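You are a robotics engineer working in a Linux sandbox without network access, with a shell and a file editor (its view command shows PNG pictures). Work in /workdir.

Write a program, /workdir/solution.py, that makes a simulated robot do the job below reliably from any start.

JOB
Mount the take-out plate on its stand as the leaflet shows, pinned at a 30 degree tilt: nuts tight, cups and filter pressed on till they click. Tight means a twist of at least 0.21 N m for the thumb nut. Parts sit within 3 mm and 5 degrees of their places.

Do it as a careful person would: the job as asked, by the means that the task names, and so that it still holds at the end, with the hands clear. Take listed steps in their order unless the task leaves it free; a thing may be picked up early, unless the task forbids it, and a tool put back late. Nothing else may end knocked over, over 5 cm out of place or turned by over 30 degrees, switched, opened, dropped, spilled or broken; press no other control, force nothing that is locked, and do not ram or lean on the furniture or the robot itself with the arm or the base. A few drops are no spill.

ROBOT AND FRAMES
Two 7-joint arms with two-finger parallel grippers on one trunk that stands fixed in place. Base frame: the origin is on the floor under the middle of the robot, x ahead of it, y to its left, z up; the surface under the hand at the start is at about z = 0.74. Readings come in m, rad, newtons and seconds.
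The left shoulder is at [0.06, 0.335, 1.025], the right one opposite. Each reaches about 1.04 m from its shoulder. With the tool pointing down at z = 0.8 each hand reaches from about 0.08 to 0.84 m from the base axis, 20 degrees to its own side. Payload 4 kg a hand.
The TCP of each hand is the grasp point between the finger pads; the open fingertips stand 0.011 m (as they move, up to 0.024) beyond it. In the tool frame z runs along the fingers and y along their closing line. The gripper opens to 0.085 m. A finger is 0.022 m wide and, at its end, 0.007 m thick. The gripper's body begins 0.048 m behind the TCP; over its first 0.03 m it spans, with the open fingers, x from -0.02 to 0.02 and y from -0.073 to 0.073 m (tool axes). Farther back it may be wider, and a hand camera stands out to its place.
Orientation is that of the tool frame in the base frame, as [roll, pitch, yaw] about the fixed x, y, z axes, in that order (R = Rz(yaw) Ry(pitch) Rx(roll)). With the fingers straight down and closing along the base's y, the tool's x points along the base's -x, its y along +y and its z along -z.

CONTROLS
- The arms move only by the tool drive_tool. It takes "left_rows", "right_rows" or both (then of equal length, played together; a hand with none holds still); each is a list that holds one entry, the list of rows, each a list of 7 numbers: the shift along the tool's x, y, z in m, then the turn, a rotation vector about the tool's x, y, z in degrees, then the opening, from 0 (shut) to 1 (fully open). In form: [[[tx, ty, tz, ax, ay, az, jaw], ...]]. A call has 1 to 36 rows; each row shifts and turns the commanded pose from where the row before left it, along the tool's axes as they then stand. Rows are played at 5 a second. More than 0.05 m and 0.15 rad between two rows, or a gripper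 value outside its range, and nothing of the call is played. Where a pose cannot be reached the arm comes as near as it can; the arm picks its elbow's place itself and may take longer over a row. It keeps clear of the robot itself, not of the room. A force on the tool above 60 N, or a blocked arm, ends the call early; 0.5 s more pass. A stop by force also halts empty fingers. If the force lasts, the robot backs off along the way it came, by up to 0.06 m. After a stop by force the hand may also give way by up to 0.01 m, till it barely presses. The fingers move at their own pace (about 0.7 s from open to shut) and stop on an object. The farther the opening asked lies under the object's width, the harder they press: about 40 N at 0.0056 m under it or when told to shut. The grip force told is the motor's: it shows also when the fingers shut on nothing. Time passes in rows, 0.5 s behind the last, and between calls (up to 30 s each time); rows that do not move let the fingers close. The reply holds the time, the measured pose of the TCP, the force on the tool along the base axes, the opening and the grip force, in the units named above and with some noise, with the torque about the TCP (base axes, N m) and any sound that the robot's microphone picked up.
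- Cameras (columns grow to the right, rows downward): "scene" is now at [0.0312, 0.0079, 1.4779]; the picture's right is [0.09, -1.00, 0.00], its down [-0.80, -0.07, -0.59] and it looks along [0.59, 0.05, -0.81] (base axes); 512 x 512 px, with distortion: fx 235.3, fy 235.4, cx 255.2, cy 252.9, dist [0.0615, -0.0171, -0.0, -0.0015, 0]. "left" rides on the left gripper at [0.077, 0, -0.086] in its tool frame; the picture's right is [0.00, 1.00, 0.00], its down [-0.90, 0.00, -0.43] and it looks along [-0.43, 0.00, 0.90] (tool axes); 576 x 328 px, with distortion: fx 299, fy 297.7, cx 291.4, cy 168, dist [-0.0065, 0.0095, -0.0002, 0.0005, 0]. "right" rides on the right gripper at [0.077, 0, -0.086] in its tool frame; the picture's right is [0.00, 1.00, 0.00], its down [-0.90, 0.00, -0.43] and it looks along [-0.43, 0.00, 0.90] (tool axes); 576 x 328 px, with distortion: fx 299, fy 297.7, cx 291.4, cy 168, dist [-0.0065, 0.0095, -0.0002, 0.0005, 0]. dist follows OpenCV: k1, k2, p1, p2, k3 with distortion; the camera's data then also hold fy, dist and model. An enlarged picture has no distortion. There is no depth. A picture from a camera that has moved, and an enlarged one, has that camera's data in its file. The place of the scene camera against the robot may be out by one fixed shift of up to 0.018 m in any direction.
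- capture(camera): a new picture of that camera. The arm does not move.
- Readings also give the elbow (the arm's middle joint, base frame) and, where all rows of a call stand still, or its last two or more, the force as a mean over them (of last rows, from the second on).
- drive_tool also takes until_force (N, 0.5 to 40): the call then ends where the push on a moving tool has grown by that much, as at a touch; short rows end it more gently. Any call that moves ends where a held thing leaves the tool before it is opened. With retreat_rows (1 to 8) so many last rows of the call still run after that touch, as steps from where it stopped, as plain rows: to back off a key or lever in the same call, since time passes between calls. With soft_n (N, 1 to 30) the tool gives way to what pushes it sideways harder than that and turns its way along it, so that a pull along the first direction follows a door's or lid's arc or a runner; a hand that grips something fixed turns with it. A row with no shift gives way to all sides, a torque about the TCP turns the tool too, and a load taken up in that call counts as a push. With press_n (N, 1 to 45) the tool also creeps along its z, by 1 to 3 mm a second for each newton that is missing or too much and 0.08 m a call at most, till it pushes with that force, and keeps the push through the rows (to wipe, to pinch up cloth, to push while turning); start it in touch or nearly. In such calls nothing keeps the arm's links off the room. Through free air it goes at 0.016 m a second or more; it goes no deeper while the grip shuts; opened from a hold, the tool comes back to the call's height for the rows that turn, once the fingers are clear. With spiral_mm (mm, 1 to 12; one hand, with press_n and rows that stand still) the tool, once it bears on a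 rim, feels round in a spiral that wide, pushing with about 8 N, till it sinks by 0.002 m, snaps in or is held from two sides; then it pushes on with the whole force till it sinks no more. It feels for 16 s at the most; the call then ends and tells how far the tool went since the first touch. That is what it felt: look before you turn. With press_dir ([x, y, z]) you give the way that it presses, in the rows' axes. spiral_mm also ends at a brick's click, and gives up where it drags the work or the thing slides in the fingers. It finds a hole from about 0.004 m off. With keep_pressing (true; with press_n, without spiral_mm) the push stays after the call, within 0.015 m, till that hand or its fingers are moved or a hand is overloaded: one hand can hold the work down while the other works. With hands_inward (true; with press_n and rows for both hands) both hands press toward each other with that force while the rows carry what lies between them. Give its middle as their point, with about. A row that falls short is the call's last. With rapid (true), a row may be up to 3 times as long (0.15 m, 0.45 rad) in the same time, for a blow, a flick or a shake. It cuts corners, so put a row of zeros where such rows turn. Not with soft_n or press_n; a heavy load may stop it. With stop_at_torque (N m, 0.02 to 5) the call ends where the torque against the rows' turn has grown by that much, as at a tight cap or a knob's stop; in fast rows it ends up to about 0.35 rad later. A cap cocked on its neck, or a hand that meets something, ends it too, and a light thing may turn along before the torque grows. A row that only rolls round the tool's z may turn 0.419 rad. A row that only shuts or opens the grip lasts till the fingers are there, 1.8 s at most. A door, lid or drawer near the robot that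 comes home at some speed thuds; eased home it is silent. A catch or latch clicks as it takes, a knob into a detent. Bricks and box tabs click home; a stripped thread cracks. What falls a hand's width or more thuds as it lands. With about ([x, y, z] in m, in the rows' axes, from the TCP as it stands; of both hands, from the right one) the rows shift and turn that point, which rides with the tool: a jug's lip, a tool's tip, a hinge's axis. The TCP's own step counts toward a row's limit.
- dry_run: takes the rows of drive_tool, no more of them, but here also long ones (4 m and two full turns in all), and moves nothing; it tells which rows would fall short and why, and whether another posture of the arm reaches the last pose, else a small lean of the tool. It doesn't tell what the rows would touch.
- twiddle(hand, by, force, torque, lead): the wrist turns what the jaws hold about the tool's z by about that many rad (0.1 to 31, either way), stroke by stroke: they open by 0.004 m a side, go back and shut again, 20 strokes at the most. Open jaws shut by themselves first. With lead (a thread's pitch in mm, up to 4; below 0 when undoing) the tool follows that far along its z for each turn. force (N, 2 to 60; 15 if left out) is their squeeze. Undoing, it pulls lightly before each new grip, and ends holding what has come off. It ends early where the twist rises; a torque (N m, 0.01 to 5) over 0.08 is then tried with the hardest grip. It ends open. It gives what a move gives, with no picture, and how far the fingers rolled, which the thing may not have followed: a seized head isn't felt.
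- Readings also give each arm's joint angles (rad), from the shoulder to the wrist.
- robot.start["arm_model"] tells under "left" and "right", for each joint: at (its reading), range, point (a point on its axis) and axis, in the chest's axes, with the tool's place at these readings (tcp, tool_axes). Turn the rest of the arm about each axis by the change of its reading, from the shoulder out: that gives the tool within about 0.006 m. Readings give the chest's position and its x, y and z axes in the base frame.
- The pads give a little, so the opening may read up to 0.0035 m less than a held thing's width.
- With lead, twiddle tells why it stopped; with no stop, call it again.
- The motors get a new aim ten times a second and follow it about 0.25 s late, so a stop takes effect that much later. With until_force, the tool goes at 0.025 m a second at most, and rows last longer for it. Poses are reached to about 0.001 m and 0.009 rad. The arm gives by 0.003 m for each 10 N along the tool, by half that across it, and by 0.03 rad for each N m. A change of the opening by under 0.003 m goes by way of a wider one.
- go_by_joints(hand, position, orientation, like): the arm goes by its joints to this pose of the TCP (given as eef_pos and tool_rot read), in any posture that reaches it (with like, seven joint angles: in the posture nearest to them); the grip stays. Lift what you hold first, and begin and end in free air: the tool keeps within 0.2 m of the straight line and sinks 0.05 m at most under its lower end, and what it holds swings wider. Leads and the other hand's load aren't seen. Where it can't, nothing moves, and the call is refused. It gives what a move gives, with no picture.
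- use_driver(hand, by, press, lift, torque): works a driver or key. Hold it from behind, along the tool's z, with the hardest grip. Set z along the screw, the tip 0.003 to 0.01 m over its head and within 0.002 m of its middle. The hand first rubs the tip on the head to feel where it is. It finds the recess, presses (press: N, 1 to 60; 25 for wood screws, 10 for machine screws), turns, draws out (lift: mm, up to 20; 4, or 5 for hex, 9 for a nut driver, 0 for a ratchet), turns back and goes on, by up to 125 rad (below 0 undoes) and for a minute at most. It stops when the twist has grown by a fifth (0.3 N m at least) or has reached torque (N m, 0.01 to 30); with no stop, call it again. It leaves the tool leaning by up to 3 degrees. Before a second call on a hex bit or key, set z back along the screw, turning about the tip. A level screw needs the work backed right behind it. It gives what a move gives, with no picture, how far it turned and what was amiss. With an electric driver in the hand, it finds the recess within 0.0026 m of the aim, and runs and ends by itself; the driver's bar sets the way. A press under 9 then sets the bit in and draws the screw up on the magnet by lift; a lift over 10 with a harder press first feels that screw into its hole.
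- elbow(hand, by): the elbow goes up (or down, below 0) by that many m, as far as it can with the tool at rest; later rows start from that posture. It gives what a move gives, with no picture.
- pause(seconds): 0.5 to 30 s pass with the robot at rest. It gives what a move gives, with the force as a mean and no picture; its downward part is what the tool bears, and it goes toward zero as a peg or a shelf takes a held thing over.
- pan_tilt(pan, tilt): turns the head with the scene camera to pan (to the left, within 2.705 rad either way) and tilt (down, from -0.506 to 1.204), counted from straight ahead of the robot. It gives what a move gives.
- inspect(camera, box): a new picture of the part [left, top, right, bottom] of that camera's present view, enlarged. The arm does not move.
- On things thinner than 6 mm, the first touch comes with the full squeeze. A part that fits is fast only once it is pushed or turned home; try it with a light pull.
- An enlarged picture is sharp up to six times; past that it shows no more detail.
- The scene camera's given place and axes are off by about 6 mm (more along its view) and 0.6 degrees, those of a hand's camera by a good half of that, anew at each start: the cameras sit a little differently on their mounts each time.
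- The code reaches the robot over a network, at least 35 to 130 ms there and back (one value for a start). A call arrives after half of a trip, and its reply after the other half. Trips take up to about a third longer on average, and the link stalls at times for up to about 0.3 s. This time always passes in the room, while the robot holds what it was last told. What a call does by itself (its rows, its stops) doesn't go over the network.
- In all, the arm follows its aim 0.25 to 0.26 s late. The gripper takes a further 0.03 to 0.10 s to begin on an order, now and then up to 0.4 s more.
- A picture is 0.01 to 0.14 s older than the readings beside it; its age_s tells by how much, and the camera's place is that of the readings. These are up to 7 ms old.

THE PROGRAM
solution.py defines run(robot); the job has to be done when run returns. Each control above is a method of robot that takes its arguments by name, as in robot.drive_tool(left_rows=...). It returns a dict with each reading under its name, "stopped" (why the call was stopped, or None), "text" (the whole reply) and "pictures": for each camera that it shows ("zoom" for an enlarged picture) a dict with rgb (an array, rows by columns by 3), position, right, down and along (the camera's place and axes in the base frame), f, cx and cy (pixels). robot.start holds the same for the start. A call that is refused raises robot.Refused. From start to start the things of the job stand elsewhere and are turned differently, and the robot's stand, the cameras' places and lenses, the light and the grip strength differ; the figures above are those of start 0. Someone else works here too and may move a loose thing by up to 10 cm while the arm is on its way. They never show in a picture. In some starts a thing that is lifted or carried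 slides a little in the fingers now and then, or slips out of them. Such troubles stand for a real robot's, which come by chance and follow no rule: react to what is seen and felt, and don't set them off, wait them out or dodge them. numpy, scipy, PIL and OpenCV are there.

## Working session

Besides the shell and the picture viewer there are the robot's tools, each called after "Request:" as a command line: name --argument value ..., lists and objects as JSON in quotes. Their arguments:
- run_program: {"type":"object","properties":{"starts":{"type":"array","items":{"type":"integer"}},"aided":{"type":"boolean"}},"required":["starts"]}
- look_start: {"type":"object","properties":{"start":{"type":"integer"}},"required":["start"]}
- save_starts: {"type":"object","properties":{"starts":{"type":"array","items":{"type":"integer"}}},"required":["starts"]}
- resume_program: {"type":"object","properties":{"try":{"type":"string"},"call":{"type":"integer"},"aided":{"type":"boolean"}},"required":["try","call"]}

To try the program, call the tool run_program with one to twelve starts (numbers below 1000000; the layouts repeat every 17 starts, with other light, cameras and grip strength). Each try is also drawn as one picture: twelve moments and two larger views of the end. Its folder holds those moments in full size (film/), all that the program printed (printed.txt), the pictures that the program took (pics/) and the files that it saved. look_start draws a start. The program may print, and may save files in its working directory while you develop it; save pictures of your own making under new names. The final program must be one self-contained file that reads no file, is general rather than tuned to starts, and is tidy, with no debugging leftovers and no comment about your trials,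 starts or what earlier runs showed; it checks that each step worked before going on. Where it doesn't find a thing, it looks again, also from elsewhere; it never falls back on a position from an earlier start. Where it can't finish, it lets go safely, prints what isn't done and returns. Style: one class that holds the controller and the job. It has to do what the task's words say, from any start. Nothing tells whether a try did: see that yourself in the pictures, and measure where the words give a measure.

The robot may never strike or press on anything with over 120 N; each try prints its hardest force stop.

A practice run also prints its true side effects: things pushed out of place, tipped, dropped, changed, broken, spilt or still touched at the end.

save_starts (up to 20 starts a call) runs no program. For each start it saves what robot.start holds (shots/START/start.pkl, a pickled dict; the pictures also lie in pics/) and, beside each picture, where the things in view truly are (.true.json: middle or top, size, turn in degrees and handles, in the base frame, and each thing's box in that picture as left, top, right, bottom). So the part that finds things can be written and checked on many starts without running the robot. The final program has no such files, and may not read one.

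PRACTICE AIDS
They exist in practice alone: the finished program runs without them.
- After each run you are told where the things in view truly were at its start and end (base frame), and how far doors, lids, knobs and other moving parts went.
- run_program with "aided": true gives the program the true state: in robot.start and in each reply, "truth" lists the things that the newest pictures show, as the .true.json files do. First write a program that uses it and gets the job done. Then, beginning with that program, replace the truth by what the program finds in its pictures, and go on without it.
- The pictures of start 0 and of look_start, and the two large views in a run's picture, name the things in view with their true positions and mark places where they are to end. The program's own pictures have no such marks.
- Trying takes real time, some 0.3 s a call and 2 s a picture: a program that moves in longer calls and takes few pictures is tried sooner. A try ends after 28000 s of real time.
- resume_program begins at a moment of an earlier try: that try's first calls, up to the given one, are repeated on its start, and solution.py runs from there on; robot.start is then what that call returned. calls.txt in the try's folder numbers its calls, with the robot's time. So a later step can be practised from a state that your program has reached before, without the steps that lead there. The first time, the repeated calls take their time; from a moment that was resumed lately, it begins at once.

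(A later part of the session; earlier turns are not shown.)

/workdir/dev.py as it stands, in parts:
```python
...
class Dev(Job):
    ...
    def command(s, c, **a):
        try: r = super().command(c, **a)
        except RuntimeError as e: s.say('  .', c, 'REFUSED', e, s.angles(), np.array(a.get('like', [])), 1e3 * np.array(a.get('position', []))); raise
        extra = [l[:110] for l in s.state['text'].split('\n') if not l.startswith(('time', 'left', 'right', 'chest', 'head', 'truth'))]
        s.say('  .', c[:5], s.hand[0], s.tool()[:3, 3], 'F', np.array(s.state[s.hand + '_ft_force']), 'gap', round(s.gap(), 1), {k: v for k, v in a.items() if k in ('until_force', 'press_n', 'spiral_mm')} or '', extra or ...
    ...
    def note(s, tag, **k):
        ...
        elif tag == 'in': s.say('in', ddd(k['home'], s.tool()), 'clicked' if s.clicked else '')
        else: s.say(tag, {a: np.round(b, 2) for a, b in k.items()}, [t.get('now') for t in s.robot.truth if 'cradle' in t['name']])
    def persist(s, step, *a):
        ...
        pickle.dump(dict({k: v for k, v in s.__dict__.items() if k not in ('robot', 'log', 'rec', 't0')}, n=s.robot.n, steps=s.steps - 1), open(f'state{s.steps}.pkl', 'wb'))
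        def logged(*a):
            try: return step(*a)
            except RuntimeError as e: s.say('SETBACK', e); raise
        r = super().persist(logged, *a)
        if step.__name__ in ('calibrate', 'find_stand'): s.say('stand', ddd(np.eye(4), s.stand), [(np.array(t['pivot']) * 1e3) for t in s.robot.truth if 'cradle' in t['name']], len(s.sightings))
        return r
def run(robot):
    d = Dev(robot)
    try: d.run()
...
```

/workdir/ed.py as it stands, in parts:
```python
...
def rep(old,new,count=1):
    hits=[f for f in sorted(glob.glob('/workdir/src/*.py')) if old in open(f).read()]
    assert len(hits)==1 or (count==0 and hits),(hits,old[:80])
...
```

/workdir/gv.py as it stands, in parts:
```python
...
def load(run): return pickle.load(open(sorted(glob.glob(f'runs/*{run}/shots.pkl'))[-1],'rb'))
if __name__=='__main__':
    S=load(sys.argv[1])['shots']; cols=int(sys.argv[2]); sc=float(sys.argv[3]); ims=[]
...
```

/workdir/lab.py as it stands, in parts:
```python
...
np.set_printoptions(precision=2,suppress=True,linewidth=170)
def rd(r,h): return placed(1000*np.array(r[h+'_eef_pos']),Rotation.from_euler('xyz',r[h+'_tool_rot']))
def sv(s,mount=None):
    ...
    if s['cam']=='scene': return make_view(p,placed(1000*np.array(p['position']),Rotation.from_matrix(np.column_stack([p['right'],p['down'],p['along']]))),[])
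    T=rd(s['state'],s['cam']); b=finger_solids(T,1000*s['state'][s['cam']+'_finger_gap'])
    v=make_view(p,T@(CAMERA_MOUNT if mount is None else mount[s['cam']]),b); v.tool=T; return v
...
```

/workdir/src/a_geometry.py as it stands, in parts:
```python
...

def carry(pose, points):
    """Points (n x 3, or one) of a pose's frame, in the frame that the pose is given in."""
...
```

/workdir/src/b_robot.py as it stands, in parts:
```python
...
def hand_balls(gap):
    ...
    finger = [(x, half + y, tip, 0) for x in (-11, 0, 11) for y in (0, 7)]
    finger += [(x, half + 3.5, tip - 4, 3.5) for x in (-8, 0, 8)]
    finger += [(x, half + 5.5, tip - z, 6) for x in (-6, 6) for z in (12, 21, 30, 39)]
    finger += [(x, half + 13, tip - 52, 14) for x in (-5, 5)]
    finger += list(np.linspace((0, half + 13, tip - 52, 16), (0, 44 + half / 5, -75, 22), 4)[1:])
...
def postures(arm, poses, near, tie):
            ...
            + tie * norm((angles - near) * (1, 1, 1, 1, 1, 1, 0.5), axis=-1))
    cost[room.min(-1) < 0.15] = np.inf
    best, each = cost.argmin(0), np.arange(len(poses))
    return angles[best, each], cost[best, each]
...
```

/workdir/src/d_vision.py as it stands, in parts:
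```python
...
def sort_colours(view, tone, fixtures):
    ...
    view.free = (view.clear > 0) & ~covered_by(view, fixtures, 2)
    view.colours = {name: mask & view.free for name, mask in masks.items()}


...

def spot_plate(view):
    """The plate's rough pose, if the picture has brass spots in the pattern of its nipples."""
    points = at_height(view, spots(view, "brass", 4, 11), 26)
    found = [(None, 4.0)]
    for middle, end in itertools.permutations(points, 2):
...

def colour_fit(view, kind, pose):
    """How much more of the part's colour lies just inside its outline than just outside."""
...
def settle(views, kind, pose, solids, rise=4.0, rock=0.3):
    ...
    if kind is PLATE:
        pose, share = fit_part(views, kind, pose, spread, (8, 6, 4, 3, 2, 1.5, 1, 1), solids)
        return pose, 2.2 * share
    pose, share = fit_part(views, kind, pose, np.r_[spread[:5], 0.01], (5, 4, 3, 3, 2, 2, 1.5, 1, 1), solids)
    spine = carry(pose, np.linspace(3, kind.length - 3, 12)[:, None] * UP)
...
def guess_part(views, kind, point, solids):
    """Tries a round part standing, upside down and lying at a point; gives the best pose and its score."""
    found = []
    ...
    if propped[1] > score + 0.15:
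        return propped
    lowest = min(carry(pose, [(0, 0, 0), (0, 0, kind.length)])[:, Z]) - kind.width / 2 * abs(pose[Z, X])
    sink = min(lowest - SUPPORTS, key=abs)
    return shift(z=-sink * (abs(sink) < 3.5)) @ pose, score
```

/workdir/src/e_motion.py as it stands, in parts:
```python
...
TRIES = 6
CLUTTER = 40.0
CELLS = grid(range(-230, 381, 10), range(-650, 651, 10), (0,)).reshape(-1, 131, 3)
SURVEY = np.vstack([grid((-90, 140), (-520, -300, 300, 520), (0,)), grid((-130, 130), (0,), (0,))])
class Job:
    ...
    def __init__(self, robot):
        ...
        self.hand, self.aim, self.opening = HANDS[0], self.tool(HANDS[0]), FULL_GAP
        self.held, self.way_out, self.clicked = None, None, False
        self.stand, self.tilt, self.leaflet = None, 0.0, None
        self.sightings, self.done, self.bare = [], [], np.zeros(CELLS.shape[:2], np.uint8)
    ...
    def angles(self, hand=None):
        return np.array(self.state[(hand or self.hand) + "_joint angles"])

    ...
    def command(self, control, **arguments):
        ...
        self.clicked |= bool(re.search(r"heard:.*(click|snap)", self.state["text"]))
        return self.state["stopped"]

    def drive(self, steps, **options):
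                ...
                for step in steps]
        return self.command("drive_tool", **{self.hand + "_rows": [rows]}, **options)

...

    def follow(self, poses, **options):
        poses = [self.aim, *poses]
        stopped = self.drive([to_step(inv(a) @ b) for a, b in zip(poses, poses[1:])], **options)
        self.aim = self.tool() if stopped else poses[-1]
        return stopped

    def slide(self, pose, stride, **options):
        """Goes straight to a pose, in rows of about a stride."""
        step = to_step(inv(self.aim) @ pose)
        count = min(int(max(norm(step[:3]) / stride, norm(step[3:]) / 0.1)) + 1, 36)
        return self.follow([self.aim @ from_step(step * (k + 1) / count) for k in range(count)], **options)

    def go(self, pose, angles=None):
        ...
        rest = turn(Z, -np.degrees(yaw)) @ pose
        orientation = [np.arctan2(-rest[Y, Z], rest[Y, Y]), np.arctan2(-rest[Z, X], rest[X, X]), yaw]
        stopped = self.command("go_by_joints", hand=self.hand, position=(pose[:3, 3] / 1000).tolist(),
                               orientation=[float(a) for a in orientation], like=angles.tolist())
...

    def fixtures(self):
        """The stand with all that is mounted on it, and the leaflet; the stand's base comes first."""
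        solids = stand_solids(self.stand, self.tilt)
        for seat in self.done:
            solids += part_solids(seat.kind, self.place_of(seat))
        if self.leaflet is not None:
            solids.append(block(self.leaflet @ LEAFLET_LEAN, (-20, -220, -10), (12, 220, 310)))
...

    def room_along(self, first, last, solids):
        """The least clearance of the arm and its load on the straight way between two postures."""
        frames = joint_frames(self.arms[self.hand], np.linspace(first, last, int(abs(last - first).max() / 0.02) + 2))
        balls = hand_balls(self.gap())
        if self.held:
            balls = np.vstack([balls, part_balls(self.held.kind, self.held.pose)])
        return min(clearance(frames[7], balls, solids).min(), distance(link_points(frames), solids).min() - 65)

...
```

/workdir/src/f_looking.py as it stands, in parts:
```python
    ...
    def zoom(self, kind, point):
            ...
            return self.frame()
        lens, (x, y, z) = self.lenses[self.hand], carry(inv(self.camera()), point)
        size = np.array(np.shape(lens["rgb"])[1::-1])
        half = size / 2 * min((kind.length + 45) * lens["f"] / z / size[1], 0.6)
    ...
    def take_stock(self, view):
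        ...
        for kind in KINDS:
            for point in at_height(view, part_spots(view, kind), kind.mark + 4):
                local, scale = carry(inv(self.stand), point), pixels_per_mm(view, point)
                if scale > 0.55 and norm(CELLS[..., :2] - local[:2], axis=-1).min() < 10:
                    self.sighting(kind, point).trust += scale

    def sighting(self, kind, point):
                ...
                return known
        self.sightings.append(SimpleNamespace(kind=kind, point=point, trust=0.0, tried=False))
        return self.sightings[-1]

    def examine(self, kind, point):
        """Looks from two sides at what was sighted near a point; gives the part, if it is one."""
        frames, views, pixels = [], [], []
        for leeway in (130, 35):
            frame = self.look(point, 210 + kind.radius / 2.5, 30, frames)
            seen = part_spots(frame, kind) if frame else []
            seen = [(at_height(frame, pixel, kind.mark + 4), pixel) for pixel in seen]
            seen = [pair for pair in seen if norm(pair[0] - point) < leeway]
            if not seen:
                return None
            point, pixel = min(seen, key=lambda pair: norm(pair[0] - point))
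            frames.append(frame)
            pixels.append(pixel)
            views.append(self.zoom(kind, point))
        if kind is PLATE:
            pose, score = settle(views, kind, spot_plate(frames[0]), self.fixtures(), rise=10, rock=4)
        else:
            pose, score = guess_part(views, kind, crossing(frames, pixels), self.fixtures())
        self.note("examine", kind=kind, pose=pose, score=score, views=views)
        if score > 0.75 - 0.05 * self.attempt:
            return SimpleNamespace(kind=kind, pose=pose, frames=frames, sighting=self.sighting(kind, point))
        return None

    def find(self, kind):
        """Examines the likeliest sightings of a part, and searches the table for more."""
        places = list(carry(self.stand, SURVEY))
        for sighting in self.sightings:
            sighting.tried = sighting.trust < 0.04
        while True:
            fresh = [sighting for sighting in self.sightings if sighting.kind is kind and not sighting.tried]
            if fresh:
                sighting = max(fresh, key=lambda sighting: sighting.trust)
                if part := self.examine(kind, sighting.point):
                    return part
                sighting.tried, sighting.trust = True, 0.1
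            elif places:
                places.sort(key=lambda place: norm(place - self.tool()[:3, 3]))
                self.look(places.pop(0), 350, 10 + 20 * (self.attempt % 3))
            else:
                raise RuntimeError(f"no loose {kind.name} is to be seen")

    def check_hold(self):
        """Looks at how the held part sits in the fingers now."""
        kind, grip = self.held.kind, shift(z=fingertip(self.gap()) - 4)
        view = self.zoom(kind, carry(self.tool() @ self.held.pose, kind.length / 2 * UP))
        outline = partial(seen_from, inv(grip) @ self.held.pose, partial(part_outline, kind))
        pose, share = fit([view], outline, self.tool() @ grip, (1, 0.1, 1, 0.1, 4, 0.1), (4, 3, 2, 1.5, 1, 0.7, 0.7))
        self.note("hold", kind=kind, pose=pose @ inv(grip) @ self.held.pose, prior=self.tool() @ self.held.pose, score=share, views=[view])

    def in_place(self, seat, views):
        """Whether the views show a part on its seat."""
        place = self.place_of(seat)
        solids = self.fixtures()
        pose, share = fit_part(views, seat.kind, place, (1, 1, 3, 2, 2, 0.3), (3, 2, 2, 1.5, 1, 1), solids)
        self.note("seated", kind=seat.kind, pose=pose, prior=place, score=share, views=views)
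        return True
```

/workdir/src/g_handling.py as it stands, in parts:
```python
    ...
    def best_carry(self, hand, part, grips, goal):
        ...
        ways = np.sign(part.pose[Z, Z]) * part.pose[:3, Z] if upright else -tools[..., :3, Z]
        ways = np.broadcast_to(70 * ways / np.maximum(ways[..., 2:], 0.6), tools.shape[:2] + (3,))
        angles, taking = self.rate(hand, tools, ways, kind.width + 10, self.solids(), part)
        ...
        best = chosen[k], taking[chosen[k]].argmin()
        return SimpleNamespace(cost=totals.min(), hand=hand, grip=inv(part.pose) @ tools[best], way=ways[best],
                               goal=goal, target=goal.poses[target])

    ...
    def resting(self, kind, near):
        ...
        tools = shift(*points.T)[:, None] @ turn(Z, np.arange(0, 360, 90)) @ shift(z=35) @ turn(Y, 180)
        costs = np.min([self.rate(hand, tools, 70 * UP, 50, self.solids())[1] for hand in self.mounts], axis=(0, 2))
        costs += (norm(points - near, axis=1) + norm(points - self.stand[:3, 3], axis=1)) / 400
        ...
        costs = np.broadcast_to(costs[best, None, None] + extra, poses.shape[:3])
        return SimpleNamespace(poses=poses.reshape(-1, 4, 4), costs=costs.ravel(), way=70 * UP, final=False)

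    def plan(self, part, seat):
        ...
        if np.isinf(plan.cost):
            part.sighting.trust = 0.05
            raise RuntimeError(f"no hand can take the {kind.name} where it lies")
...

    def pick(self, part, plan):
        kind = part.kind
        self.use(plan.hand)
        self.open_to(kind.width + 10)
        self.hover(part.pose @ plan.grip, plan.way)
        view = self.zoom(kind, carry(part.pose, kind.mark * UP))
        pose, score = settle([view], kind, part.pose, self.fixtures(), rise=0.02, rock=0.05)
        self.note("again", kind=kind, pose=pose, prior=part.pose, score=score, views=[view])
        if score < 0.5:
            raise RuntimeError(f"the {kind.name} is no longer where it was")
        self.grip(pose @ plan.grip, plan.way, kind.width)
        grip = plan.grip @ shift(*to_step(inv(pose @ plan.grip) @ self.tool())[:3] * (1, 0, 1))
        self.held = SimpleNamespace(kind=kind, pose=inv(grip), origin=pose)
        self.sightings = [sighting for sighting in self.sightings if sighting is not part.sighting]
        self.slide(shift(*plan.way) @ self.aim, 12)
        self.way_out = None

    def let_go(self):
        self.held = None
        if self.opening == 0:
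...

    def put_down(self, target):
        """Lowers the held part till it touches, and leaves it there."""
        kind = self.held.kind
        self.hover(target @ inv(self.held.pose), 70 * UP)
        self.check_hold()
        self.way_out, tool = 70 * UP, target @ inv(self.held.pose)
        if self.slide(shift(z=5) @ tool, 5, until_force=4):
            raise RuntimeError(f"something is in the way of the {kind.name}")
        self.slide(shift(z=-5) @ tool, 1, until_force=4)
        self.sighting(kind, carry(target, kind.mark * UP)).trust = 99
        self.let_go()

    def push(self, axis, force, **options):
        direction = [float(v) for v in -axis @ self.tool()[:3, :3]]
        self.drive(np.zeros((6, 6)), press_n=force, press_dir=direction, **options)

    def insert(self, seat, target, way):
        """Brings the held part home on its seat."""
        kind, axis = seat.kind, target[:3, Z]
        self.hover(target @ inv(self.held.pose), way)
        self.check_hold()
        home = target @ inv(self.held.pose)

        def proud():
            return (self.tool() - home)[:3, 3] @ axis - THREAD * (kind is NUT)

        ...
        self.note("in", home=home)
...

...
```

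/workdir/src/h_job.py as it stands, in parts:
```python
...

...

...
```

```bash
cd /workdir && cp -r src src_v1 && cat > e7.py <<'E'
from ed import *
# geometry
rep('''def carry(pose, points):''','''def apart(a, b):
    """How far two poses differ, with a degree counted as half a mm."""
    return norm(to_step(inv(a) @ b) * (1, 1, 1, 29, 29, 29))


def spaced(poses, stride, angle):
    """Poses along a path, at most a stride and an angle in rad apart, without its first one."""
    steps = np.array([to_step(inv(a) @ b) for a, b in zip(poses, poses[1:])])
    ends = np.cumsum(np.r_[0, np.maximum(norm(steps[:, :3], axis=1) / stride, norm(steps[:, 3:], axis=1) / angle)])
    stops = np.interp(np.linspace(0, ends[-1], int(ends[-1]) + 2)[1:-1], ends, range(len(poses)))
    return [poses[int(k)] @ from_step(steps[int(k)] * (k % 1)) for k in stops] + [poses[-1]]


def carry(pose, points):''')
rep('''    finger += [(x, half + 3.5, tip - 4, 3.5) for x in (-8, 0, 8)]
    finger += [(x, half + 5.5, tip - z, 6) for x in (-6, 6) for z in (12, 21, 30, 39)]
''','''    finger += [(x, half + y, tip - z, 3.5) for x in (-8, 0, 8) for y, z in ((3.5, 4), (11, 8))]
    finger += [(x, half + 7.5, tip - z, 7) for x in (-5, 5) for z in (14, 22, 30, 39)]
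''')
rep('''    cost[room.min(-1) < 0.15] = np.inf
''','''    cost[(room.min(-1) < 0.15) | (abs(angles[..., [2, 4]]).max(-1) > 2)] = np.inf
''')
# things
rep('''    keep = costs < (0.1 if kind is PLATE else 9)
''','''    keep = costs < (1 if kind is PLATE else 9)
''')
rep('''(("middle", 0), ("rear", 35), ("front", -35))''','''(("middle", 0), ("front", -35), ("rear", 35))''')
rep('''PLATE = SimpleNamespace(name="plate", width=54,''','''PLATE = SimpleNamespace(name="plate", colour="grey", width=54,''')
# vision
rep('''    view.colours = {name: mask & view.free for name, mask in masks.items()}
''','''    view.all_colours, view.colours = masks, {name: mask & view.free for name, mask in masks.items()}
''')
rep('''def spot_plate(view):''','''def patch_length(view, colour, pixel):
    """How long, in pixels, the patch of a colour round a pixel is."""
    outlines = cv2.findContours(np.uint8(view.colours[colour]), cv2.RETR_LIST, cv2.CHAIN_APPROX_SIMPLE)[0]
    nearest = min(outlines, key=lambda outline: abs(cv2.pointPolygonTest(outline, pixel.tolist(), True)))
    return 2 * cv2.minEnclosingCircle(nearest)[1]


def spot_plate(view):''')
rep("found = [(None, 4.0)]","found = [(None, 3.6)]")
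fn('colour_fit','''
def beyond_outline(view, kind, pose, least=0.0):
    """How many mm each pixel lies outside a part's outline, leaving out what has less than the least radius."""
    shape = np.zeros(view.clear.shape, np.uint8)
    if kind is PLATE:
        cv2.fillPoly(shape, [np.int32(16 * project(view, carry(pose, np.insert(PLATE_RIM, 2, 6, axis=1))))], 1, shift=4)
    else:
        rims = [project(view, carry(pose, RIM[:, :3] * r + z * UP)) for z, r in kind.profile if r > least]
        for pair in zip(rims, rims[1:]):
            cv2.fillConvexPoly(shape, cv2.convexHull(np.int32(16 * np.vstack(pair))), 1, shift=4)
    depths = [cv2.distanceTransform(side, cv2.DIST_L2, 3).clip(0, 999) for side in (1 - shape, shape)]
    return (depths[0] - depths[1]) / pixels_per_mm(view, pose[:3, 3])


def colour_share(view, colour, zone):
    return np.sum(view.colours[colour] & zone) / (np.sum(view.free & zone) + 5)


def colour_fit(view, kind, pose):
    """How much more of the part's colour lies just inside its outline than just outside."""
    beyond = beyond_outline(view, kind, pose, 5)
    return colour_share(view, kind.colour, abs(beyond + 0.8) < 0.8) - colour_share(view, kind.colour, abs(beyond - 0.8) < 0.8)


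def credit(views, kind, pose, solids):
    """How surely the views show a loose part in a pose: it has its edges and its colour, and ends where it should."""
    score = fit_part(views, kind, pose, [0.1] * 6, [1], solids)[1]
    for view in views:
        beyond = beyond_outline(view, kind, pose)
        score += 0.5 * colour_share(view, kind.colour, beyond < -0.5) / len(views)
        score -= (0.5 if kind is PLATE else 1.5) * colour_share(view, kind.colour, abs(beyond - 2.5) < 1.5) / len(views)
    return score
''')
rep('''        pose, share = fit_part(views, kind, pose, spread, (8, 6, 4, 3, 2, 1.5, 1, 1), solids)
        return pose, 2.2 * share
''','''        return fit_part(views, kind, pose, spread, (8, 6, 4, 3, 2, 1.5, 1, 1), solids)
''')
rep('''gives the best pose and its score."""''','''gives the best pose."""''')
rep('''        return propped
''','''        return propped[0]
''')
rep('''(abs(sink) < 3.5)) @ pose, score''','''(abs(sink) < 3.5)) @ pose''')
# motion
rep('''CLUTTER = 40.0
''','''CLUTTER, LIFT = 40.0, 60.0
''')
fn('follow','''
    def follow(self, poses, **options):
        """Drives through the poses, a row for each; tells why the tool stopped, if it did."""
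        for first in range(0, len(poses), 36):
            path = [self.aim, *poses[first:first + 36]]
            stopped = self.drive([to_step(inv(a) @ b) for a, b in zip(path, path[1:])], **options)
            self.aim = self.tool() if stopped else path[-1]
            if stopped:
                return stopped
        return None
''')
fn('slide','''
    def slide(self, pose, stride, **options):
        """Goes straight to a pose, in rows of about a stride."""
        return self.follow(spaced([self.aim, pose], stride, 0.1), **options)
''')
rep('''        return self.state["stopped"]
''','''        if self.held and self.opening == 0 and self.gap() < 3:
            self.aim = self.tool()
            raise RuntimeError(f"the {self.held.kind.name} slipped out of the fingers")
        return self.state["stopped"]
''')
rep('''        balls = hand_balls(self.gap())
        if self.held:
            balls = np.vstack([balls, part_balls(self.held.kind, self.held.pose)])
        return min(clearance(frames[7], balls, solids).min(),''','''        return min(clearance(frames[7], self.balls(), solids).min(),''')
rep('''    def room_along(''','''    def balls(self):
        """The balls that cover the working hand and its load."""
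        balls = hand_balls(self.gap())
        return np.vstack([balls, part_balls(self.held.kind, self.held.pose)]) if self.held else balls

    def room_along(''')
fn('convey','''
    def raised(self, path):
        """A path of the tool lifted just clear of everything, and its cost, which grows off the table's edge."""
        lifts, solids = np.arange(0, 301, 10), self.solids(CLUTTER) + self.other_arm(self.hand)
        room = clearance(shift(z=lifts)[:, None] @ path, self.balls(), solids).min(-1)
        spans = norm(path[:, None, :3, 3] - path[:, :3, 3], axis=-1)
        blocked = room < np.minimum(8, (room[0, [0, -1]] - 2 + spans[:, [0, -1]] / 10).min(1))
        needed = (blocked * (lifts[:, None] + 10)).max(0)
        path = shift(z=(needed - np.maximum(1.5 * spans - 25, 0)).max(1)) @ path
        x, _, height = carry(inv(self.stand), path[:, :3, 3]).T
        return path, np.inf if blocked[-1].any() else np.mean(height + np.maximum(-110 - x, 0))

    def convey(self, pose, angles):
        """Takes a load to a pose at a gentle pace, low and over the table, turning the way that the wrist allows."""
        tools = joint_frames(self.arms[self.hand], np.linspace(self.angles(), angles, 30))[7]
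        twist = np.degrees(sum(to_step(inv(a) @ b)[3 + Z] for a, b in zip(tools, tools[1:])))
        step, shares = to_step(inv(self.aim) @ pose @ turn(Z, -twist)), np.linspace(0, 1, 60)
        line = np.array([self.aim @ from_step(step * share) for share in shares]) @ turn(Z, twist * shares)
        bow = np.outer(-self.stand[:3, X], np.sin(np.pi * shares))
        path, cost = min((self.raised(shift(*bulge * bow) @ line) for bulge in (0, 50, 100, 150)), key=lambda pair: pair[1])
        if np.isfinite(cost) and (stopped := self.follow(spaced([self.aim, *path, pose], 20, 0.12))):
            raise RuntimeError(f"the arm did not arrive ({stopped})")
        if apart(self.tool(), pose) > 4:
            self.travel(pose, angles)
''')
rep('''        self.held, self.way_out, self.clicked = None, None, False
''','''        self.held, self.way_out, self.clicked = None, None, False
''')
# looking
rep('''        lens, (x, y, z) = self.lenses[self.hand], carry(inv(self.camera()), point)
''','''        lens, (x, y, z) = self.lenses[self.hand], np.maximum(carry(inv(self.camera()), point), (-np.inf, -np.inf, 50))
''')
rep('''            for point in at_height(view, part_spots(view, kind), kind.mark + 4):
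                local, scale = carry(inv(self.stand), point), pixels_per_mm(view, point)
                if scale > 0.55 and norm(CELLS[..., :2] - local[:2], axis=-1).min() < 10:
                    self.sighting(kind, point).trust += scale
''','''            for pixel in part_spots(view, kind):
                point = at_height(view, pixel, kind.mark + 4)
                local, scale = carry(inv(self.stand), point), pixels_per_mm(view, point)
                if scale > 0.55 and norm(CELLS[..., :2] - local[:2], axis=-1).min() < 10:
                    attached = kind is DOWEL and patch_length(view, kind.colour, pixel) > 50 * scale
                    self.sighting(kind, point).trust += scale * (0.02 if attached else 1)
''')
rep('trust=0.0, tried=False','trust=0.0, failures=0')
fn('examine','''
    def examine(self, kind, point):
        """Looks from two sides at what was sighted near a point; gives the part, if it is one."""
        frames, views, pixels = [], [], []
        for leeway in (130, 35):
            frame = self.look(point, 205 + kind.radius / 2, 30, frames)
            seen = [(at_height(frame, pixel, kind.mark + 4), pixel) for pixel in (part_spots(frame, kind) if frame else ())]
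            if seen := [pair for pair in seen if norm(pair[0] - point) < leeway]:
                point, pixel = min(seen, key=lambda pair: norm(pair[0] - point))
            elif frame and frames:
                pixel = project(frame, point)
            else:
                return None
            frames.append(frame)
            pixels.append(pixel)
            views.append(frame if kind is PLATE else self.zoom(kind, point))
        if kind is PLATE:
            pose = settle(views, kind, spot_plate(frames[0]), self.fixtures(), rise=10, rock=4)[0]
        else:
            pose = guess_part(views, kind, crossing(frames, pixels), self.fixtures())
        score = credit(views, kind, pose, self.fixtures())
        self.note("examine", kind=kind, pose=pose, score=score, views=views)
        if score < kind.credible:
            return None
        return SimpleNamespace(kind=kind, pose=pose, frames=frames, sighting=self.sighting(kind, point))
''')
fn('find','''
    def find(self, kind):
        """Examines the likely sightings of a part, searches the table for more, and last tries the unlikely ones."""
        places, tried = list(carry(self.stand, SURVEY)), set()
        while True:
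            odds = [(seen.trust / 20 ** seen.failures, k) for k, seen in enumerate(self.sightings)
                    if seen.kind is kind and k not in tried]
            likelihood, best = max(odds, default=(0, None))
            if likelihood > (0.4 if places else 0.03 / (1 + self.attempt) ** 4):
                if part := self.examine(kind, self.sightings[best].point):
                    return part
                tried.add(best)
                self.sightings[best].failures += 1
            elif places:
                places.sort(key=lambda place: norm(place - self.tool()[:3, 3]))
                self.look(places.pop(0), 350, 10 + 20 * (self.attempt % 3))
            else:
                raise RuntimeError(f"no loose {kind.name} is to be seen")
''')
fn('check_hold','''
    def check_hold(self):
        """Looks at how the held part sits in the fingers now, and allows for it where it has slid."""
        kind, pads = self.held.kind, shift(z=fingertip(self.gap()) - 4)
        view = self.zoom(kind, carry(self.tool() @ self.held.pose, kind.length / 2 * UP))
        outline = partial(seen_from, inv(pads) @ self.held.pose, partial(part_outline, kind))
        guesses = [self.tool() @ pads @ shift(z=out) @ turn(Y, lean) for out, lean in grid((0, 5), (0, -15, 15))]
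        found = [fit([view], outline, guess, (2, 0.1, 2, 0.1, 6, 0.1), (4, 3, 2, 1.5, 1, 0.7, 0.7)) for guess in guesses]
        pose, share = max(found, key=lambda pair: pair[1] - apart(pair[0], guesses[0]) / 150)
        self.note("hold", kind=kind, pose=pose @ inv(pads) @ self.held.pose, prior=self.tool() @ self.held.pose, score=share, views=[view], more=round(apart(pose, guesses[0]), 1))
        if share < 0.2:
            raise RuntimeError(f"the {kind.name} sits askew in the fingers")
        if apart(pose, guesses[0]) > 2.5:
            self.held.pose = inv(self.tool()) @ pose @ inv(pads) @ self.held.pose
''')
fn('in_place','''
    def in_place(self, seat):
        """Whether a part is to be seen on its seat, from where the hand is or else from two other sides."""
        kind, place, views = seat.kind, self.place_of(seat), []
        point = carry(place, kind.mark * UP)
        while len(views) < 3 and (not views or self.look(point, 205 + kind.radius / 2, 35, views)):
            views.append(view := self.zoom(kind, point))
            pose, share = fit_part([view], kind, place, (1, 1, 2, 2, 2, 0.3), (3, 2, 2, 1.5, 1, 1), self.fixtures(seat))
            body = beyond_outline(view, kind, pose, 5) < 0
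            coloured = np.sum(view.all_colours[kind.colour] * view.clear * body) / (np.sum(body) + 5)
            self.note("seated", kind=kind, pose=pose, prior=place, score=share, views=[view], more=(round(coloured, 2), round(apart(pose, place), 1)))
            if share > 0.3 and coloured > 0.2 and apart(pose, place) < 4:
                return True
        return False
''')
rep('''    def fixtures(self):
        """The stand with all that is mounted on it, and the leaflet; the stand's base comes first."""
        solids = stand_solids(self.stand, self.tilt)
        for seat in self.done:
            solids += part_solids(seat.kind, self.place_of(seat))
''','''    def fixtures(self, without=None):
        """The stand with all that is mounted on it, and the leaflet; the stand's base comes first."""
        solids = stand_solids(self.stand, self.tilt)
        for seat in self.done:
            solids += [] if seat is without else part_solids(seat.kind, self.place_of(seat))
''')
rep('''def round_kind(name, colour, profile, grip, width, mark, leans, bores=()):''','''def round_kind(name, colour, profile, grip, width, mark, leans, bores=(), credible=0.55):''')
rep('''bores=dict(bores), length''','''bores=dict(bores), credible=credible, length''')
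rep('''width=14, mark=32, leans=(0, 15, 30))''','''width=14, mark=32, leans=(0, 15, 30), credible=0.45)''')
rep('''leans=(0,), length=8''','''leans=(0,), credible=0.6, length=8''')
rep('''    Its colour shows most at the height of its mark.
''','''    Its colour shows most at the height of its mark. A fit to pictures counts from the credible score on.
''')
# handling
rep('''np.broadcast_to(70 * ways''','''np.broadcast_to(LIFT * ways''')
rep('''        return SimpleNamespace(cost=totals.min(), hand=hand, grip=inv(part.pose) @ tools[best], way=ways[best],
                               goal=goal, target=goal.poses[target])''','''        return SimpleNamespace(cost=totals.min(), hand=hand, pose=part.pose @ spins[best[1]], grip=grips.poses[best[0]],
                               way=ways[best], goal=goal, target=goal.poses[target])''')
rep("self.rate(hand, tools, 70 * UP, 50","self.rate(hand, tools, LIFT * UP, 50")
rep("way=70 * UP, final=False","way=LIFT * UP, final=False")
rep("part.sighting.trust = 0.05","part.sighting.failures += 1")
fn('pick','''
    def pick(self, part, plan):
        """Makes sure that the part still lies there, and lifts it."""
        kind = part.kind
        self.use(plan.hand)
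        self.open_to(kind.width + 10)
        self.hover(plan.pose @ plan.grip, plan.way)
        view = self.zoom(kind, carry(plan.pose, kind.length / 2 * UP))
        pose = settle([view], kind, plan.pose, self.fixtures(), rise=0.02, rock=0.05)[0]
        self.note("again", kind=kind, pose=pose, prior=plan.pose, score=credit([view], kind, pose, self.fixtures()), views=[view])
        if credit([view], kind, pose, self.fixtures()) < kind.credible - 0.1 or apart(pose, plan.pose) > 6:
            raise RuntimeError(f"the {kind.name} is no longer where it was")
        self.grip(pose @ plan.grip, plan.way, kind.width)
        grip = plan.grip @ shift(*to_step(inv(pose @ plan.grip) @ self.tool())[:3] * (1, 0, 1))
        self.held = SimpleNamespace(kind=kind, pose=inv(grip), origin=pose)
        self.sightings = [sighting for sighting in self.sightings if sighting is not part.sighting]
        self.slide(shift(*plan.way) @ self.aim, 12)
        self.way_out = None
''')
fn('put_down','''
    def put_down(self, target):
        """Lowers the held part till it touches, and leaves it there."""
        kind = self.held.kind
        self.hover(target @ inv(self.held.pose), LIFT * UP)
        with contextlib.suppress(RuntimeError):
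            self.check_hold()
        self.slide(shift(z=LIFT / 2) @ target @ inv(self.held.pose), 5, until_force=4)
        self.lower()
        self.sighting(kind, carry(target, kind.mark * UP)).trust = 99

    def lower(self):
        self.way_out = LIFT * UP
        self.slide(shift(z=TABLE - self.aim[Z, 3]) @ self.aim, 1.5, until_force=4)
        self.let_go()

    def set_aside(self):
        """Puts the plate back where it lay, or any other held part on a bare spot."""
        kind, target = self.held.kind, self.held.origin
        if kind is not PLATE:
            goal = self.resting(kind, self.tool()[:3, 3])
            tools = goal.poses @ inv(self.held.pose)
            costs = goal.costs + self.rate(self.hand, tools, goal.way, kind.width + 6, self.solids(-10), loaded=self.angles())[1]
            target = goal.poses[costs.argmin()]
        self.put_down(target)
''')
fn('push','''
    def push(self, axis, force, **options):
        direction = [float(v) for v in -axis @ self.tool()[:3, :3]]
        self.drive(np.zeros((8, 6)), press_n=force, press_dir=direction, **options)
''')
fn('insert','''
    def insert(self, seat, target, way):
        """Brings the held part home on its seat, feeling for the way in where it lands on a rim."""
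        kind, axis = seat.kind, target[:3, Z]
        self.hover(target @ inv(self.held.pose), way)
        self.check_hold()
        home = target @ inv(self.held.pose)

        def proud():
            return (self.tool() - home)[:3, 3] @ axis

        def seated():
            return self.clicked if kind in (FILTER, CUP) else proud() < 2.5 + THREAD * (kind is NUT)

        self.way_out, self.clicked = way, False
        if not self.slide(shift(*(seat.stroke + 12) * axis) @ home, 5, until_force=5):
            self.slide(shift(*-5 * axis) @ home, 2, until_force=5)
        self.note("in", home=home)
        if proud() > seat.stroke + 7:
            raise RuntimeError(f"something is in the way of the {seat.name}")
        if not seated() and proud() < seat.stroke - 3:
            self.push(axis, 12)
            self.note("in", home=home)
        if not seated():
            self.push(axis, 12, spiral_mm=4)
            self.note("in", home=home)
        if not seated() and kind in (FILTER, CUP):
            self.push(axis, 20)
            self.note("in", home=home)
        if not seated():
            raise RuntimeError(f"the {seat.name} did not go home")
        if kind is NUT:
            self.tighten(target)
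        self.done.append(seat)
        self.let_go()
''')
fn('tighten','''
    def tighten(self, place):
        """Runs the nut down its stud till the wrist feels it tight; takes it off again where it jams on the way."""
        rolled, whole = 0.0, 2 * np.pi * THREAD / PITCH
        for angle in (7,) + (31,) * 6:
            self.opening = FULL_GAP
            stopped = self.command("twiddle", hand=self.hand, by=angle, force=20, torque=TIGHT, lead=PITCH)
            self.opening, rolled = self.gap(), rolled + abs(self.state["fingers rolled"])
            if stopped and "torque" in stopped:
                if rolled > 0.7 * whole:
                    return
                break
            local = inv(place) @ self.tool()
            self.go(place @ shift(z=local[Z, 3]) @ turn(Z, np.degrees(np.arctan2(local[Y, X], local[X, X]))) @ turn(X, 180))
        self.command("twiddle", hand=self.hand, by=-min(rolled + 7, 31), force=40, lead=-PITCH)
        self.open_to(0)
        raise RuntimeError("the thumb nut does not run down tight")
''')
rep('''        self.note("tilt", tilt=tilt, share=share)''','''        self.note("tilt", tilt=tilt, share=share, views=views)''')
fn('mount','''
    def mount(self, seat):
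        """Fetches a part for a seat, setting it down on the way where it needs another grip."""
        for _ in range(4):
            if seat in self.done:
                break
            part = self.find(seat.kind)
            plan = self.plan(part, seat)
            self.pick(part, plan)
            if plan.goal.final:
                self.insert(seat, plan.target, plan.goal.way)
            else:
                self.put_down(plan.target)
        if seat not in self.done or not self.in_place(seat):
            self.done = [other for other in self.done if other is not seat]
            raise RuntimeError(f"the {seat.name} is not in its place")

    def step_back(self):
        self.look(carry(cradle_on(self.stand, TILT), (0, -20, 20)), 260, 30)
''')
fn('recover','''
    def recover(self):
        """Backs off, and puts down what the hand still holds or notes where it was lost."""
        if self.held and self.gap() > 3:
            self.back_off()
            self.set_aside()
        elif self.held:
            self.sighting(self.held.kind, np.r_[self.tool()[:2, 3], TABLE + 15]).trust = 99
        self.let_go()
''')
rep('''        for seat in SEATS:
            self.persist(self.mount, seat)
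''','''        for seat in SEATS:
            self.persist(self.mount, seat)
        self.persist(self.step_back)
        for seat in SEATS:
            self.persist(self.mount, seat)
''')
rep('''    def work(self):
''','''    def work(self):
        """Does the leaflet's steps, and then goes over them again to see that everything still sits."""
''')
rep('''        with contextlib.suppress(RuntimeError):
            self.persist(self.park)
''','''        with contextlib.suppress(RuntimeError):
            self.recover()
        with contextlib.suppress(RuntimeError):
            if self.held:
                self.lower()
            self.persist(self.park)
''')
E
python e7.py && python - <<'E'
s=open('/workdir/dev.py').read()
s=s.replace("""        else: s.say(tag, {a: np.round(b, 2) for a, b in k.items()},""","""        else:
            pickle.dump(dict(k, tag=tag, kind='none', views=[v.raw for v in k.pop('views')], stand=s.stand), s.rec)
            s.say(tag, {a: np.round(b, 2) for a, b in k.items()},""")
s=s.replace("""if not l.startswith(('time', 'left', 'right', 'chest', 'head', 'truth'))]""","""if not l.startswith(('time', 'left', 'right', 'chest', 'head', 'truth', 'stops so far'))]""")
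s=s.replace("""s.say('  .', c, 'REFUSED', e, s.angles(), np.array(a.get('like', [])), 1e3 * np.array(a.get('position', []))); raise""","""s.say('!', c, e, 'S', carry(inv(s.stand), s.tool()[:3, 3]) if s.stand is not None else '', s.angles(), np.array(a.get('like', [])), 1e3 * np.array(a.get('position', [])), s.state.get('heard')); raise""")
s=s.replace("def run(robot):\n    d = Dev(robot)","""_print = print
def print(*a, **k):
    if 'file' in k or not str(a[0]).startswith('Setback'): _print(*a, **k)
    elif DEV: DEV[0].say(*a)
DEV = []
def run(robot):
    d = Dev(robot); DEV[:] = [d]""")
s=s.replace("""        def logged(*a):
            try: return step(*a)
            except RuntimeError as e: s.say('SETBACK', e); raise
        r = super().persist(logged, *a)""","""        r = super().persist(step, *a)""")
open('/workdir/dev.py','w').write(s)
E
./mk.sh dev; grep -rn "fingers rolled" runs/00*/printed.txt | head -3 | cut -c1-300; grep -n "rolled" *.py | grep -v "solution.py\|e7.py" | head
```

```text
1572 solution.py
runs/007_start0/printed.txt:12:twiddle r t 236.3 rel 0.1 0.5 -5.1 / 0.2 -0.1 -99.9 | F 0.3 0.7 0.0 T 0.01 -0.02 -0.01 gap 0.0412 0.1   ['fingers rolled: 17.104', 'strokes: 6']
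runs/007_start0/printed.txt:14:twiddle r t 295.5 rel -0.1 -0.1 -3.0 / 0.1 0.3 -99.9 | F -0.5 0.5 0.0 T 0.07 -0.03 0.02 gap 0.0412 0.1   ['fingers rolled: 12.566', 'strokes: 5']
runs/007_start0/printed.txt:16:twiddle r t 347.0 rel 0.2 -0.1 -1.5 / 0.4 -0.0 132.5 | F 0.2 0.3 0.1 T 0.01 0.02 0.02 gap 0.0412 0.0  the twist at the wrist rose to the torque asked for ['fingers rolled: 7.854', 'strokes: 5', 'stopped: the twist at the wrist rose to the torque asked for']
```

```bash
cd /workdir && python - <<'E'
from ed import *
rep('''            self.opening = FULL_GAP
            stopped = self.command("twiddle"''','''            stopped = self.command("twiddle"''')
rep('''            self.opening, rolled = self.gap(), rolled + abs(self.state["fingers rolled"])
''','''            self.opening = self.gap()
            rolled += float(re.search(r"fingers rolled: (\\S+)", self.state["text"])[1])
''')
rep("if self.held and self.gap() > 3:","if self.held and self.opening == 0 and self.gap() > 3:")
E
cat > fake.py <<'E'
import glob,pickle,time,sys
exec(''.join(open(f).read() for f in sorted(glob.glob('src/*.py'))))
from gv import load
from truths import truth
np.set_printoptions(precision=1,suppress=True,linewidth=170)
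K={'index pin':PIN,'thumb nut':NUT,'locating dowel':DOWEL,'vacuum filter':FILTER,'bellows cup':CUP,'take-out plate':PLATE}
settle=lambda v,k,p,*a,**b:(p,1); credit=lambda *a:1
class Fake(Job):
    def __init__(s,k):
        start=pickle.load(open(f'shots/{k}/start.pkl','rb')); super().__init__(SimpleNamespace(start=start)); s.state=dict(start); T=truth(k)
        try: T=T+[t for t in load(f'01[01]_start{k}')['things'] if not any(u['name']==t['name'] and norm(np.subtract(u['centre'],t['centre']))<0.01 for u in T)]
        except Exception: pass
        c=[t for t in T if 'cradle' in t['name']][0]; s.stand=shift(c['pivot'][0]*1e3,c['pivot'][1]*1e3,740)@turn(Z,{2:-45,13:-45,5:45,14:45}.get(k,0))
        L=[t for t in T if t['name']=='leaflet']; s.leaflet=shift(L[0]['centre'][0]*1e3,L[0]['centre'][1]*1e3,740)@turn(Z,L[0]['yaw']+90)@shift(-96) if L else s.stand@shift(220)
        s.mounts=dict.fromkeys(HANDS,CAMERA_MOUNT); P=carry(s.stand,CELLS); s.bare[:]=(distance(P+5*UP,s.fixtures())>0)&(CELLS[...,0]>-215); s.parts=[]; s.out=[]; s.top=0; s.calls=0; s.T=T
        for t in T:
            if t['name'] in K or t['name'] in('cup board','plate rest','dowel holder'): s.bare[norm(P[...,:2]-np.array(t['centre'][:2])*1e3,axis=-1)<max(t['size'])*550]=0
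            if t['name'] in K:
                kind=K[t['name']]; c=np.array(t['centre'])*1e3
                s.add(kind,shift(*c)@turn(Z,t['yaw']+90)@(shift(z=-11) if kind is PLATE else turn(Y,t['tilt'])@shift(z=-kind.length/2)))
    def add(s,kind,pose):
        g=s.sighting(kind,carry(pose,kind.mark*UP)); g.trust=5; s.parts.insert(0,SimpleNamespace(kind=kind,pose=pose,frames=[],sighting=g))
    def put(s,q,pose):
        h=s.hand; T=joint_frames(s.arms[h],q)[7]
        if apart(T,pose)<3: T=pose
        elif 'SHORT' not in s.out[-1:]: s.out.append('SHORT')
        s.state.update({h+'_joint angles':q,h+'_eef_pos':T[:3,3]/1e3,h+'_tool_rot':Rotation.from_matrix(T[:3,:3]).as_euler('xyz')})
        if s.held: s.top=max(s.top,(T@s.held.pose)[2,3]-740)
    def command(s,c,**a):
        arm=s.arms[s.hand]; s.calls+=1
        if c=='go_by_joints':
            P=placed(1e3*np.array(a['position']),Rotation.from_euler('xyz',a['orientation'])); s.put(solve_joints(arm,P,np.array(a['like'])),P)
            if s.held: s.out.append('JOINTS')
        if c=='drive_tool':
            P=s.aim
            for r in a[s.hand+'_rows'][0]:
                assert norm(r[:3])<0.05 and np.radians(norm(r[3:6]))<0.15,r
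                P=P@from_step(np.r_[1e3*np.array(r[:3]),np.radians(r[3:6])]); s.put(solve_joints(arm,P,s.angles()),P)
            s.state[s.hand+'_finger_gap']=(s.opening or s.width)/1e3
    def frame(s): return SimpleNamespace(camera=s.camera())
    def zoom(s,*a): return s.frame()
    def check_hold(s): pass
    def in_place(s,seat): return True
    def grip(s,tool,way,width): s.width=width; super().grip(tool,way,width)
    def measure_tilt(s): pass
    def find(s,kind):
        s.part=[p for p in s.parts if p.kind is kind][0]; V=[]
        for _ in range(2):
            V.append(s.look(s.part.sighting.point,205+kind.radius/2,30,V))
            if V[-1] is None: raise RuntimeError('no view')
        return s.part
    def plan(s,part,seat):
        p=super().plan(part,seat); s.out.append(f"{p.hand[0]}{p.cost:.0f}/{angle_between(p.grip[:3,2],-UP):.0f}"+('' if p.goal.final else 'R')); return p
    def insert(s,seat,target,way):
        s.hover(target@inv(s.held.pose),way); s.slide(target@inv(s.held.pose),10); s.way_out=way; s.done.append(seat); s.parts=[p for p in s.parts if p is not s.part]; s.let_go()
    def put_down(s,target):
        s.hover(target@inv(s.held.pose),LIFT*UP); s.slide(target@inv(s.held.pose),10); s.way_out=LIFT*UP; s.parts=[p for p in s.parts if p is not s.part]; s.add(s.held.kind,target); s.let_go()
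if __name__=='__main__':
  for k in map(int,sys.argv[1:]):
    j=Fake(k); t0=time.time()
    for h in HANDS: j.use(h); j.park()
    j.persist(j.tilt_cradle); line=[]
    for seat in SEATS:
        j.out=[]; j.top=0
        if not any(p.kind is seat.kind for p in j.parts): j.done.append(seat); continue
        try: j.persist(j.mount,seat)
        except RuntimeError as e: j.out.append('FAIL'); j.done.append(seat)
        line.append(seat.name.split()[-1][:3]+':'+','.join(j.out)+f'^{j.top:.0f}')
    print(k,*line,f'{j.calls} calls {time.time()-t0:.0f}s',flush=True)
E
export OMP_NUM_THREADS=1 OPENBLAS_NUM_THREADS=1; (python fake.py 0 1 2 3 4 5 6 7 8 > f1.txt 2>&1 & python fake.py 9 10 11 12 13 14 15 16 > f2.txt 2>&1; wait); cat f1.txt f2.txt | uniq -c
```

```text
      1 Traceback (most recent call last):
      1   File "/workdir/fake.py", line 66, in <module>
      1     try: j.persist(j.mount,seat)
      1          ~~~~~~~~~^^^^^^^^^^^^^^
      1   File "<string>", line 1463, in persist
      1   File "<string>", line 1437, in mount
      1   File "/workdir/fake.py", line 53, in plan
      1     p=super().plan(part,seat); s.out.append(f"{p.hand[0]}{p.cost:.0f}/{angle_between(p.grip[:3,2],-UP):.0f}"+('' if p.goal.final else 'R')); return p
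      1   File "<string>", line 1268, in plan
      1   File "<string>", line 1232, in best_carry
      1   File "<string>", line 1222, in rate
      1   File "<string>", line 719, in crowding
      1     return _wrapreduction(a, np.minimum, 'min', axis, None, out,
      1                           keepdims=keepdims, initial=initial, where=where)
      1     return ufunc.reduce(obj, axis, dtype, out, **passkwargs)
      1            ~~~~~~~~~~~~^^^^^^^^^^^^^^^^^^^^^^^^^^^^^^^^^^^^^
      1 ValueError: zero-size array to reduction operation minimum which has no identity
      1 Traceback (most recent call last):
      1   File "/workdir/fake.py", line 66, in <module>
      1     try: j.persist(j.mount,seat)
      1          ~~~~~~~~~^^^^^^^^^^^^^^
      1   File "<string>", line 1463, in persist
      1   File "<string>", line 1437, in mount
      1   File "/workdir/fake.py", line 53, in plan
      1     p=super().plan(part,seat); s.out.append(f"{p.hand[0]}{p.cost:.0f}/{angle_between(p.grip[:3,2],-UP):.0f}"+('' if p.goal.final else 'R')); return p
      1   File "<string>", line 1268, in plan
      1   File "<string>", line 1232, in best_carry
      1   File "<string>", line 1222, in rate
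      1   File "<string>", line 719, in crowding
      1     return _wrapreduction(a, np.minimum, 'min', axis, None, out,
      1                           keepdims=keepdims, initial=initial, where=where)
      1     return ufunc.reduce(obj, axis, dtype, out, **passkwargs)
      1            ~~~~~~~~~~~~^^^^^^^^^^^^^^^^^^^^^^^^^^^^^^^^^^^^^
      1 ValueError: zero-size array to reduction operation minimum which has no identity
```

```bash
cd /workdir && sed -i 's/^settle=lambda/crowding=lambda v,p:0*p[...,0]; settle=lambda/' fake.py && cat > fk.sh <<'E'
export OMP_NUM_THREADS=1 OPENBLAS_NUM_THREADS=1; cd /workdir; (python fake.py 0 1 2 3 4 5 6 7 8 > f1.txt 2>&1 & python fake.py 9 10 11 12 13 14 15 16 > f2.txt 2>&1; wait); cat f1.txt f2.txt | uniq | cut -c1-330
E
chmod +x fk.sh; ./fk.sh
```

```text
0 pin:r5/90^70 pla:l2/0^206 nut:r2/0^149 nut:r2/0^149 dow:r4/0^137 dow:r4/0^137 fil:r1/0^150 cup:l1/0^186 cup:l10/30^132 cup:l2/15^167 cup:l1/0^150 cup:l14/90R,l6/30,SHORT^140 cup:l1/0^167 219 calls 29s
1 pin:l5/90^70 pla:l2/0^215 nut:r2/0^149 nut:r2/0^149 dow:r4/0^137 dow:r4/0^151 fil:r1/0^150 cup:l2/0^150 cup:l1/0^132 cup:l2/15^180 cup:l1/0^150 cup:l1/0^141 cup:l1/0^167 200 calls 27s
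2 pin:r4/75^70 pla:r3/0^212 nut:r3/0,SHORT^149 nut:r4/0,SHORT^149 dow:r5/0^137 dow:r6/0^137 fil:r3/15^150 cup:r1/0^196 cup:r2/15^192 cup:r6/30^167 cup:r3/15^153 cup:r3/15^132 cup:r3/15^167 195 calls 25s
3 pin:l4/90^70 pla:l3/0,SHORT^149 nut:r3/0^149 nut:r2/0^149 dow:r4/0^137 dow:r4/0^139 fil:r3/15^150 cup:l3/0^172 cup:l2/15^132 cup:l2/15^167 cup:l1/0^150 cup:l1/0^132 cup:l1/0^167 199 calls 25s
4 pin:l4/90^70 pla:l3/0^201 nut:r3/0^149 nut:r7/15R,r2/0^153 dow:r4/0^137 dow:r4/0^137 fil:r1/0^150 cup:l2/0^176 cup:l2/15^132 cup:l2/15^167 cup:l1/0^165 cup:l2/0^152 cup:l1/0^167 210 calls 29s
Traceback (most recent call last):
  File "/workdir/fake.py", line 60, in <module>
    j=Fake(k); t0=time.time()
  File "/workdir/fake.py", line 13, in __init__
    c=[t for t in T if 'cradle' in t['name']][0]; s.stand=shift(c['pivot'][0]*1e3,c['pivot'][1]*1e3,740)@turn(Z,{2:-45,13:-45,5:45,14:45}.get(k,0))
      ~~~~~~~~~~~~~~~~~~~~~~~~~~~~~~~~~~~~~~~^^^
IndexError: list index out of range
9 pin:l4/90^70 pla:l2/0^149 nut:r3/0^149 nut:r2/0^149 dow:r4/0^137 dow:r4/0^137 fil:r1/0^150 cup:l3/15^157 cup:l2/15^151 cup:l2/15^167 cup:l1/0^150 cup:l2/15^149 cup:l1/0^167 200 calls 26s
Setback: the front right cup is not in its place.
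10 pin:r5/75^70 pla:l2/0^206 nut:r3/0^149 nut:r3/0^149 dow:r4/0^138 dow:r4/0^137 fil:r1/0^150 cup:l2/0^150 cup:l2/0^170 cup:l2/15^168 cup:l1/0^150 cup:l14/90R,l13/90R,l13/90R,l13/90R,l14/90R,l14/90R,l11/60R,l2/0^132 cup:l1/0^167 301 calls 48s
Setback: no hand can take the cup where it lies.
11 pin:l4/90^71 pla:l2/0^207 nut:r3/0^149 nut:r2/0^149 dow:r4/0^137 dow:r4/0^137 fil:r1/0^150 cup:l2/0^151 cup:l1/0^132 cup:l6/30^209 cup:FAIL^0 cup:FAIL^0 cup:FAIL^0 195 calls 38s
Setback: the front right cup is not in its place.
Setback: the rear right cup is not in its place.
12 pin:l4/90^70 pla:l2/0^149 nut:r3/0^149 nut:r7/15R,r3/0^152 dow:r4/0^144 dow:r4/0^137 fil:r1/0^150 cup:l2/0^194 cup:l2/15^132 cup:l2/15^167 cup:l1/0^150 cup:l14/90R,l13/90R,l13/90R,l13/90R,l14/90R,l11/60R,l2/0^132 cup:l14/90R,l13/90R,l13/90R,l13/90R,l14/90R,l14/90R,l9/60R,l1/0^167 387 calls 66s
13 pin:r5/75^70 pla:r2/0^210 nut:r3/0^149 nut:r8/15R,r3/0^149 dow:r4/0^138 dow:r5/0^141 fil:r2/0^150 cup:r2/0^150 cup:r2/15^132 cup:r5/30^196 cup:r3/15^150 cup:r4/30^149 cup:r2/15^167 206 calls 25s
14 pin:l5/75^70 pla:l3/0,SHORT^179 nut:l9/60R,l3/0^149 nut:l8/15R,l3/0^149 dow:l6/15^137 dow:l4/0^137 fil:l5/30^150 cup:l2/0,SHORT^150 cup:l2/15^132 cup:l2/15^167 cup:l1/0^150 cup:l2/0^198 cup:l1/0^167 224 calls 30s
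15 pin:r5/90^70 pla:l2/0^201 nut:r3/0^149 nut:r3/0^149 dow:r4/0^137 dow:r4/0^139 fil:r1/0^150 cup:l1/0^172 cup:l1/0^132 cup:l2/15^167 cup:l1/0^150 cup:l1/0^132 cup:l1/0^167 205 calls 27s
16 pin:r5/90^70 pla:l2/0^201 nut:r3/0^149 nut:r2/0^149 dow:r4/0^137 dow:r4/0^137 fil:r1/0^150 cup:l14/90R,l8/30,SHORT^150 cup:l3/15^197 cup:l2/15^196 cup:l1/0^150 cup:l3/30^141 cup:l1/0^167 219 calls 30s
```

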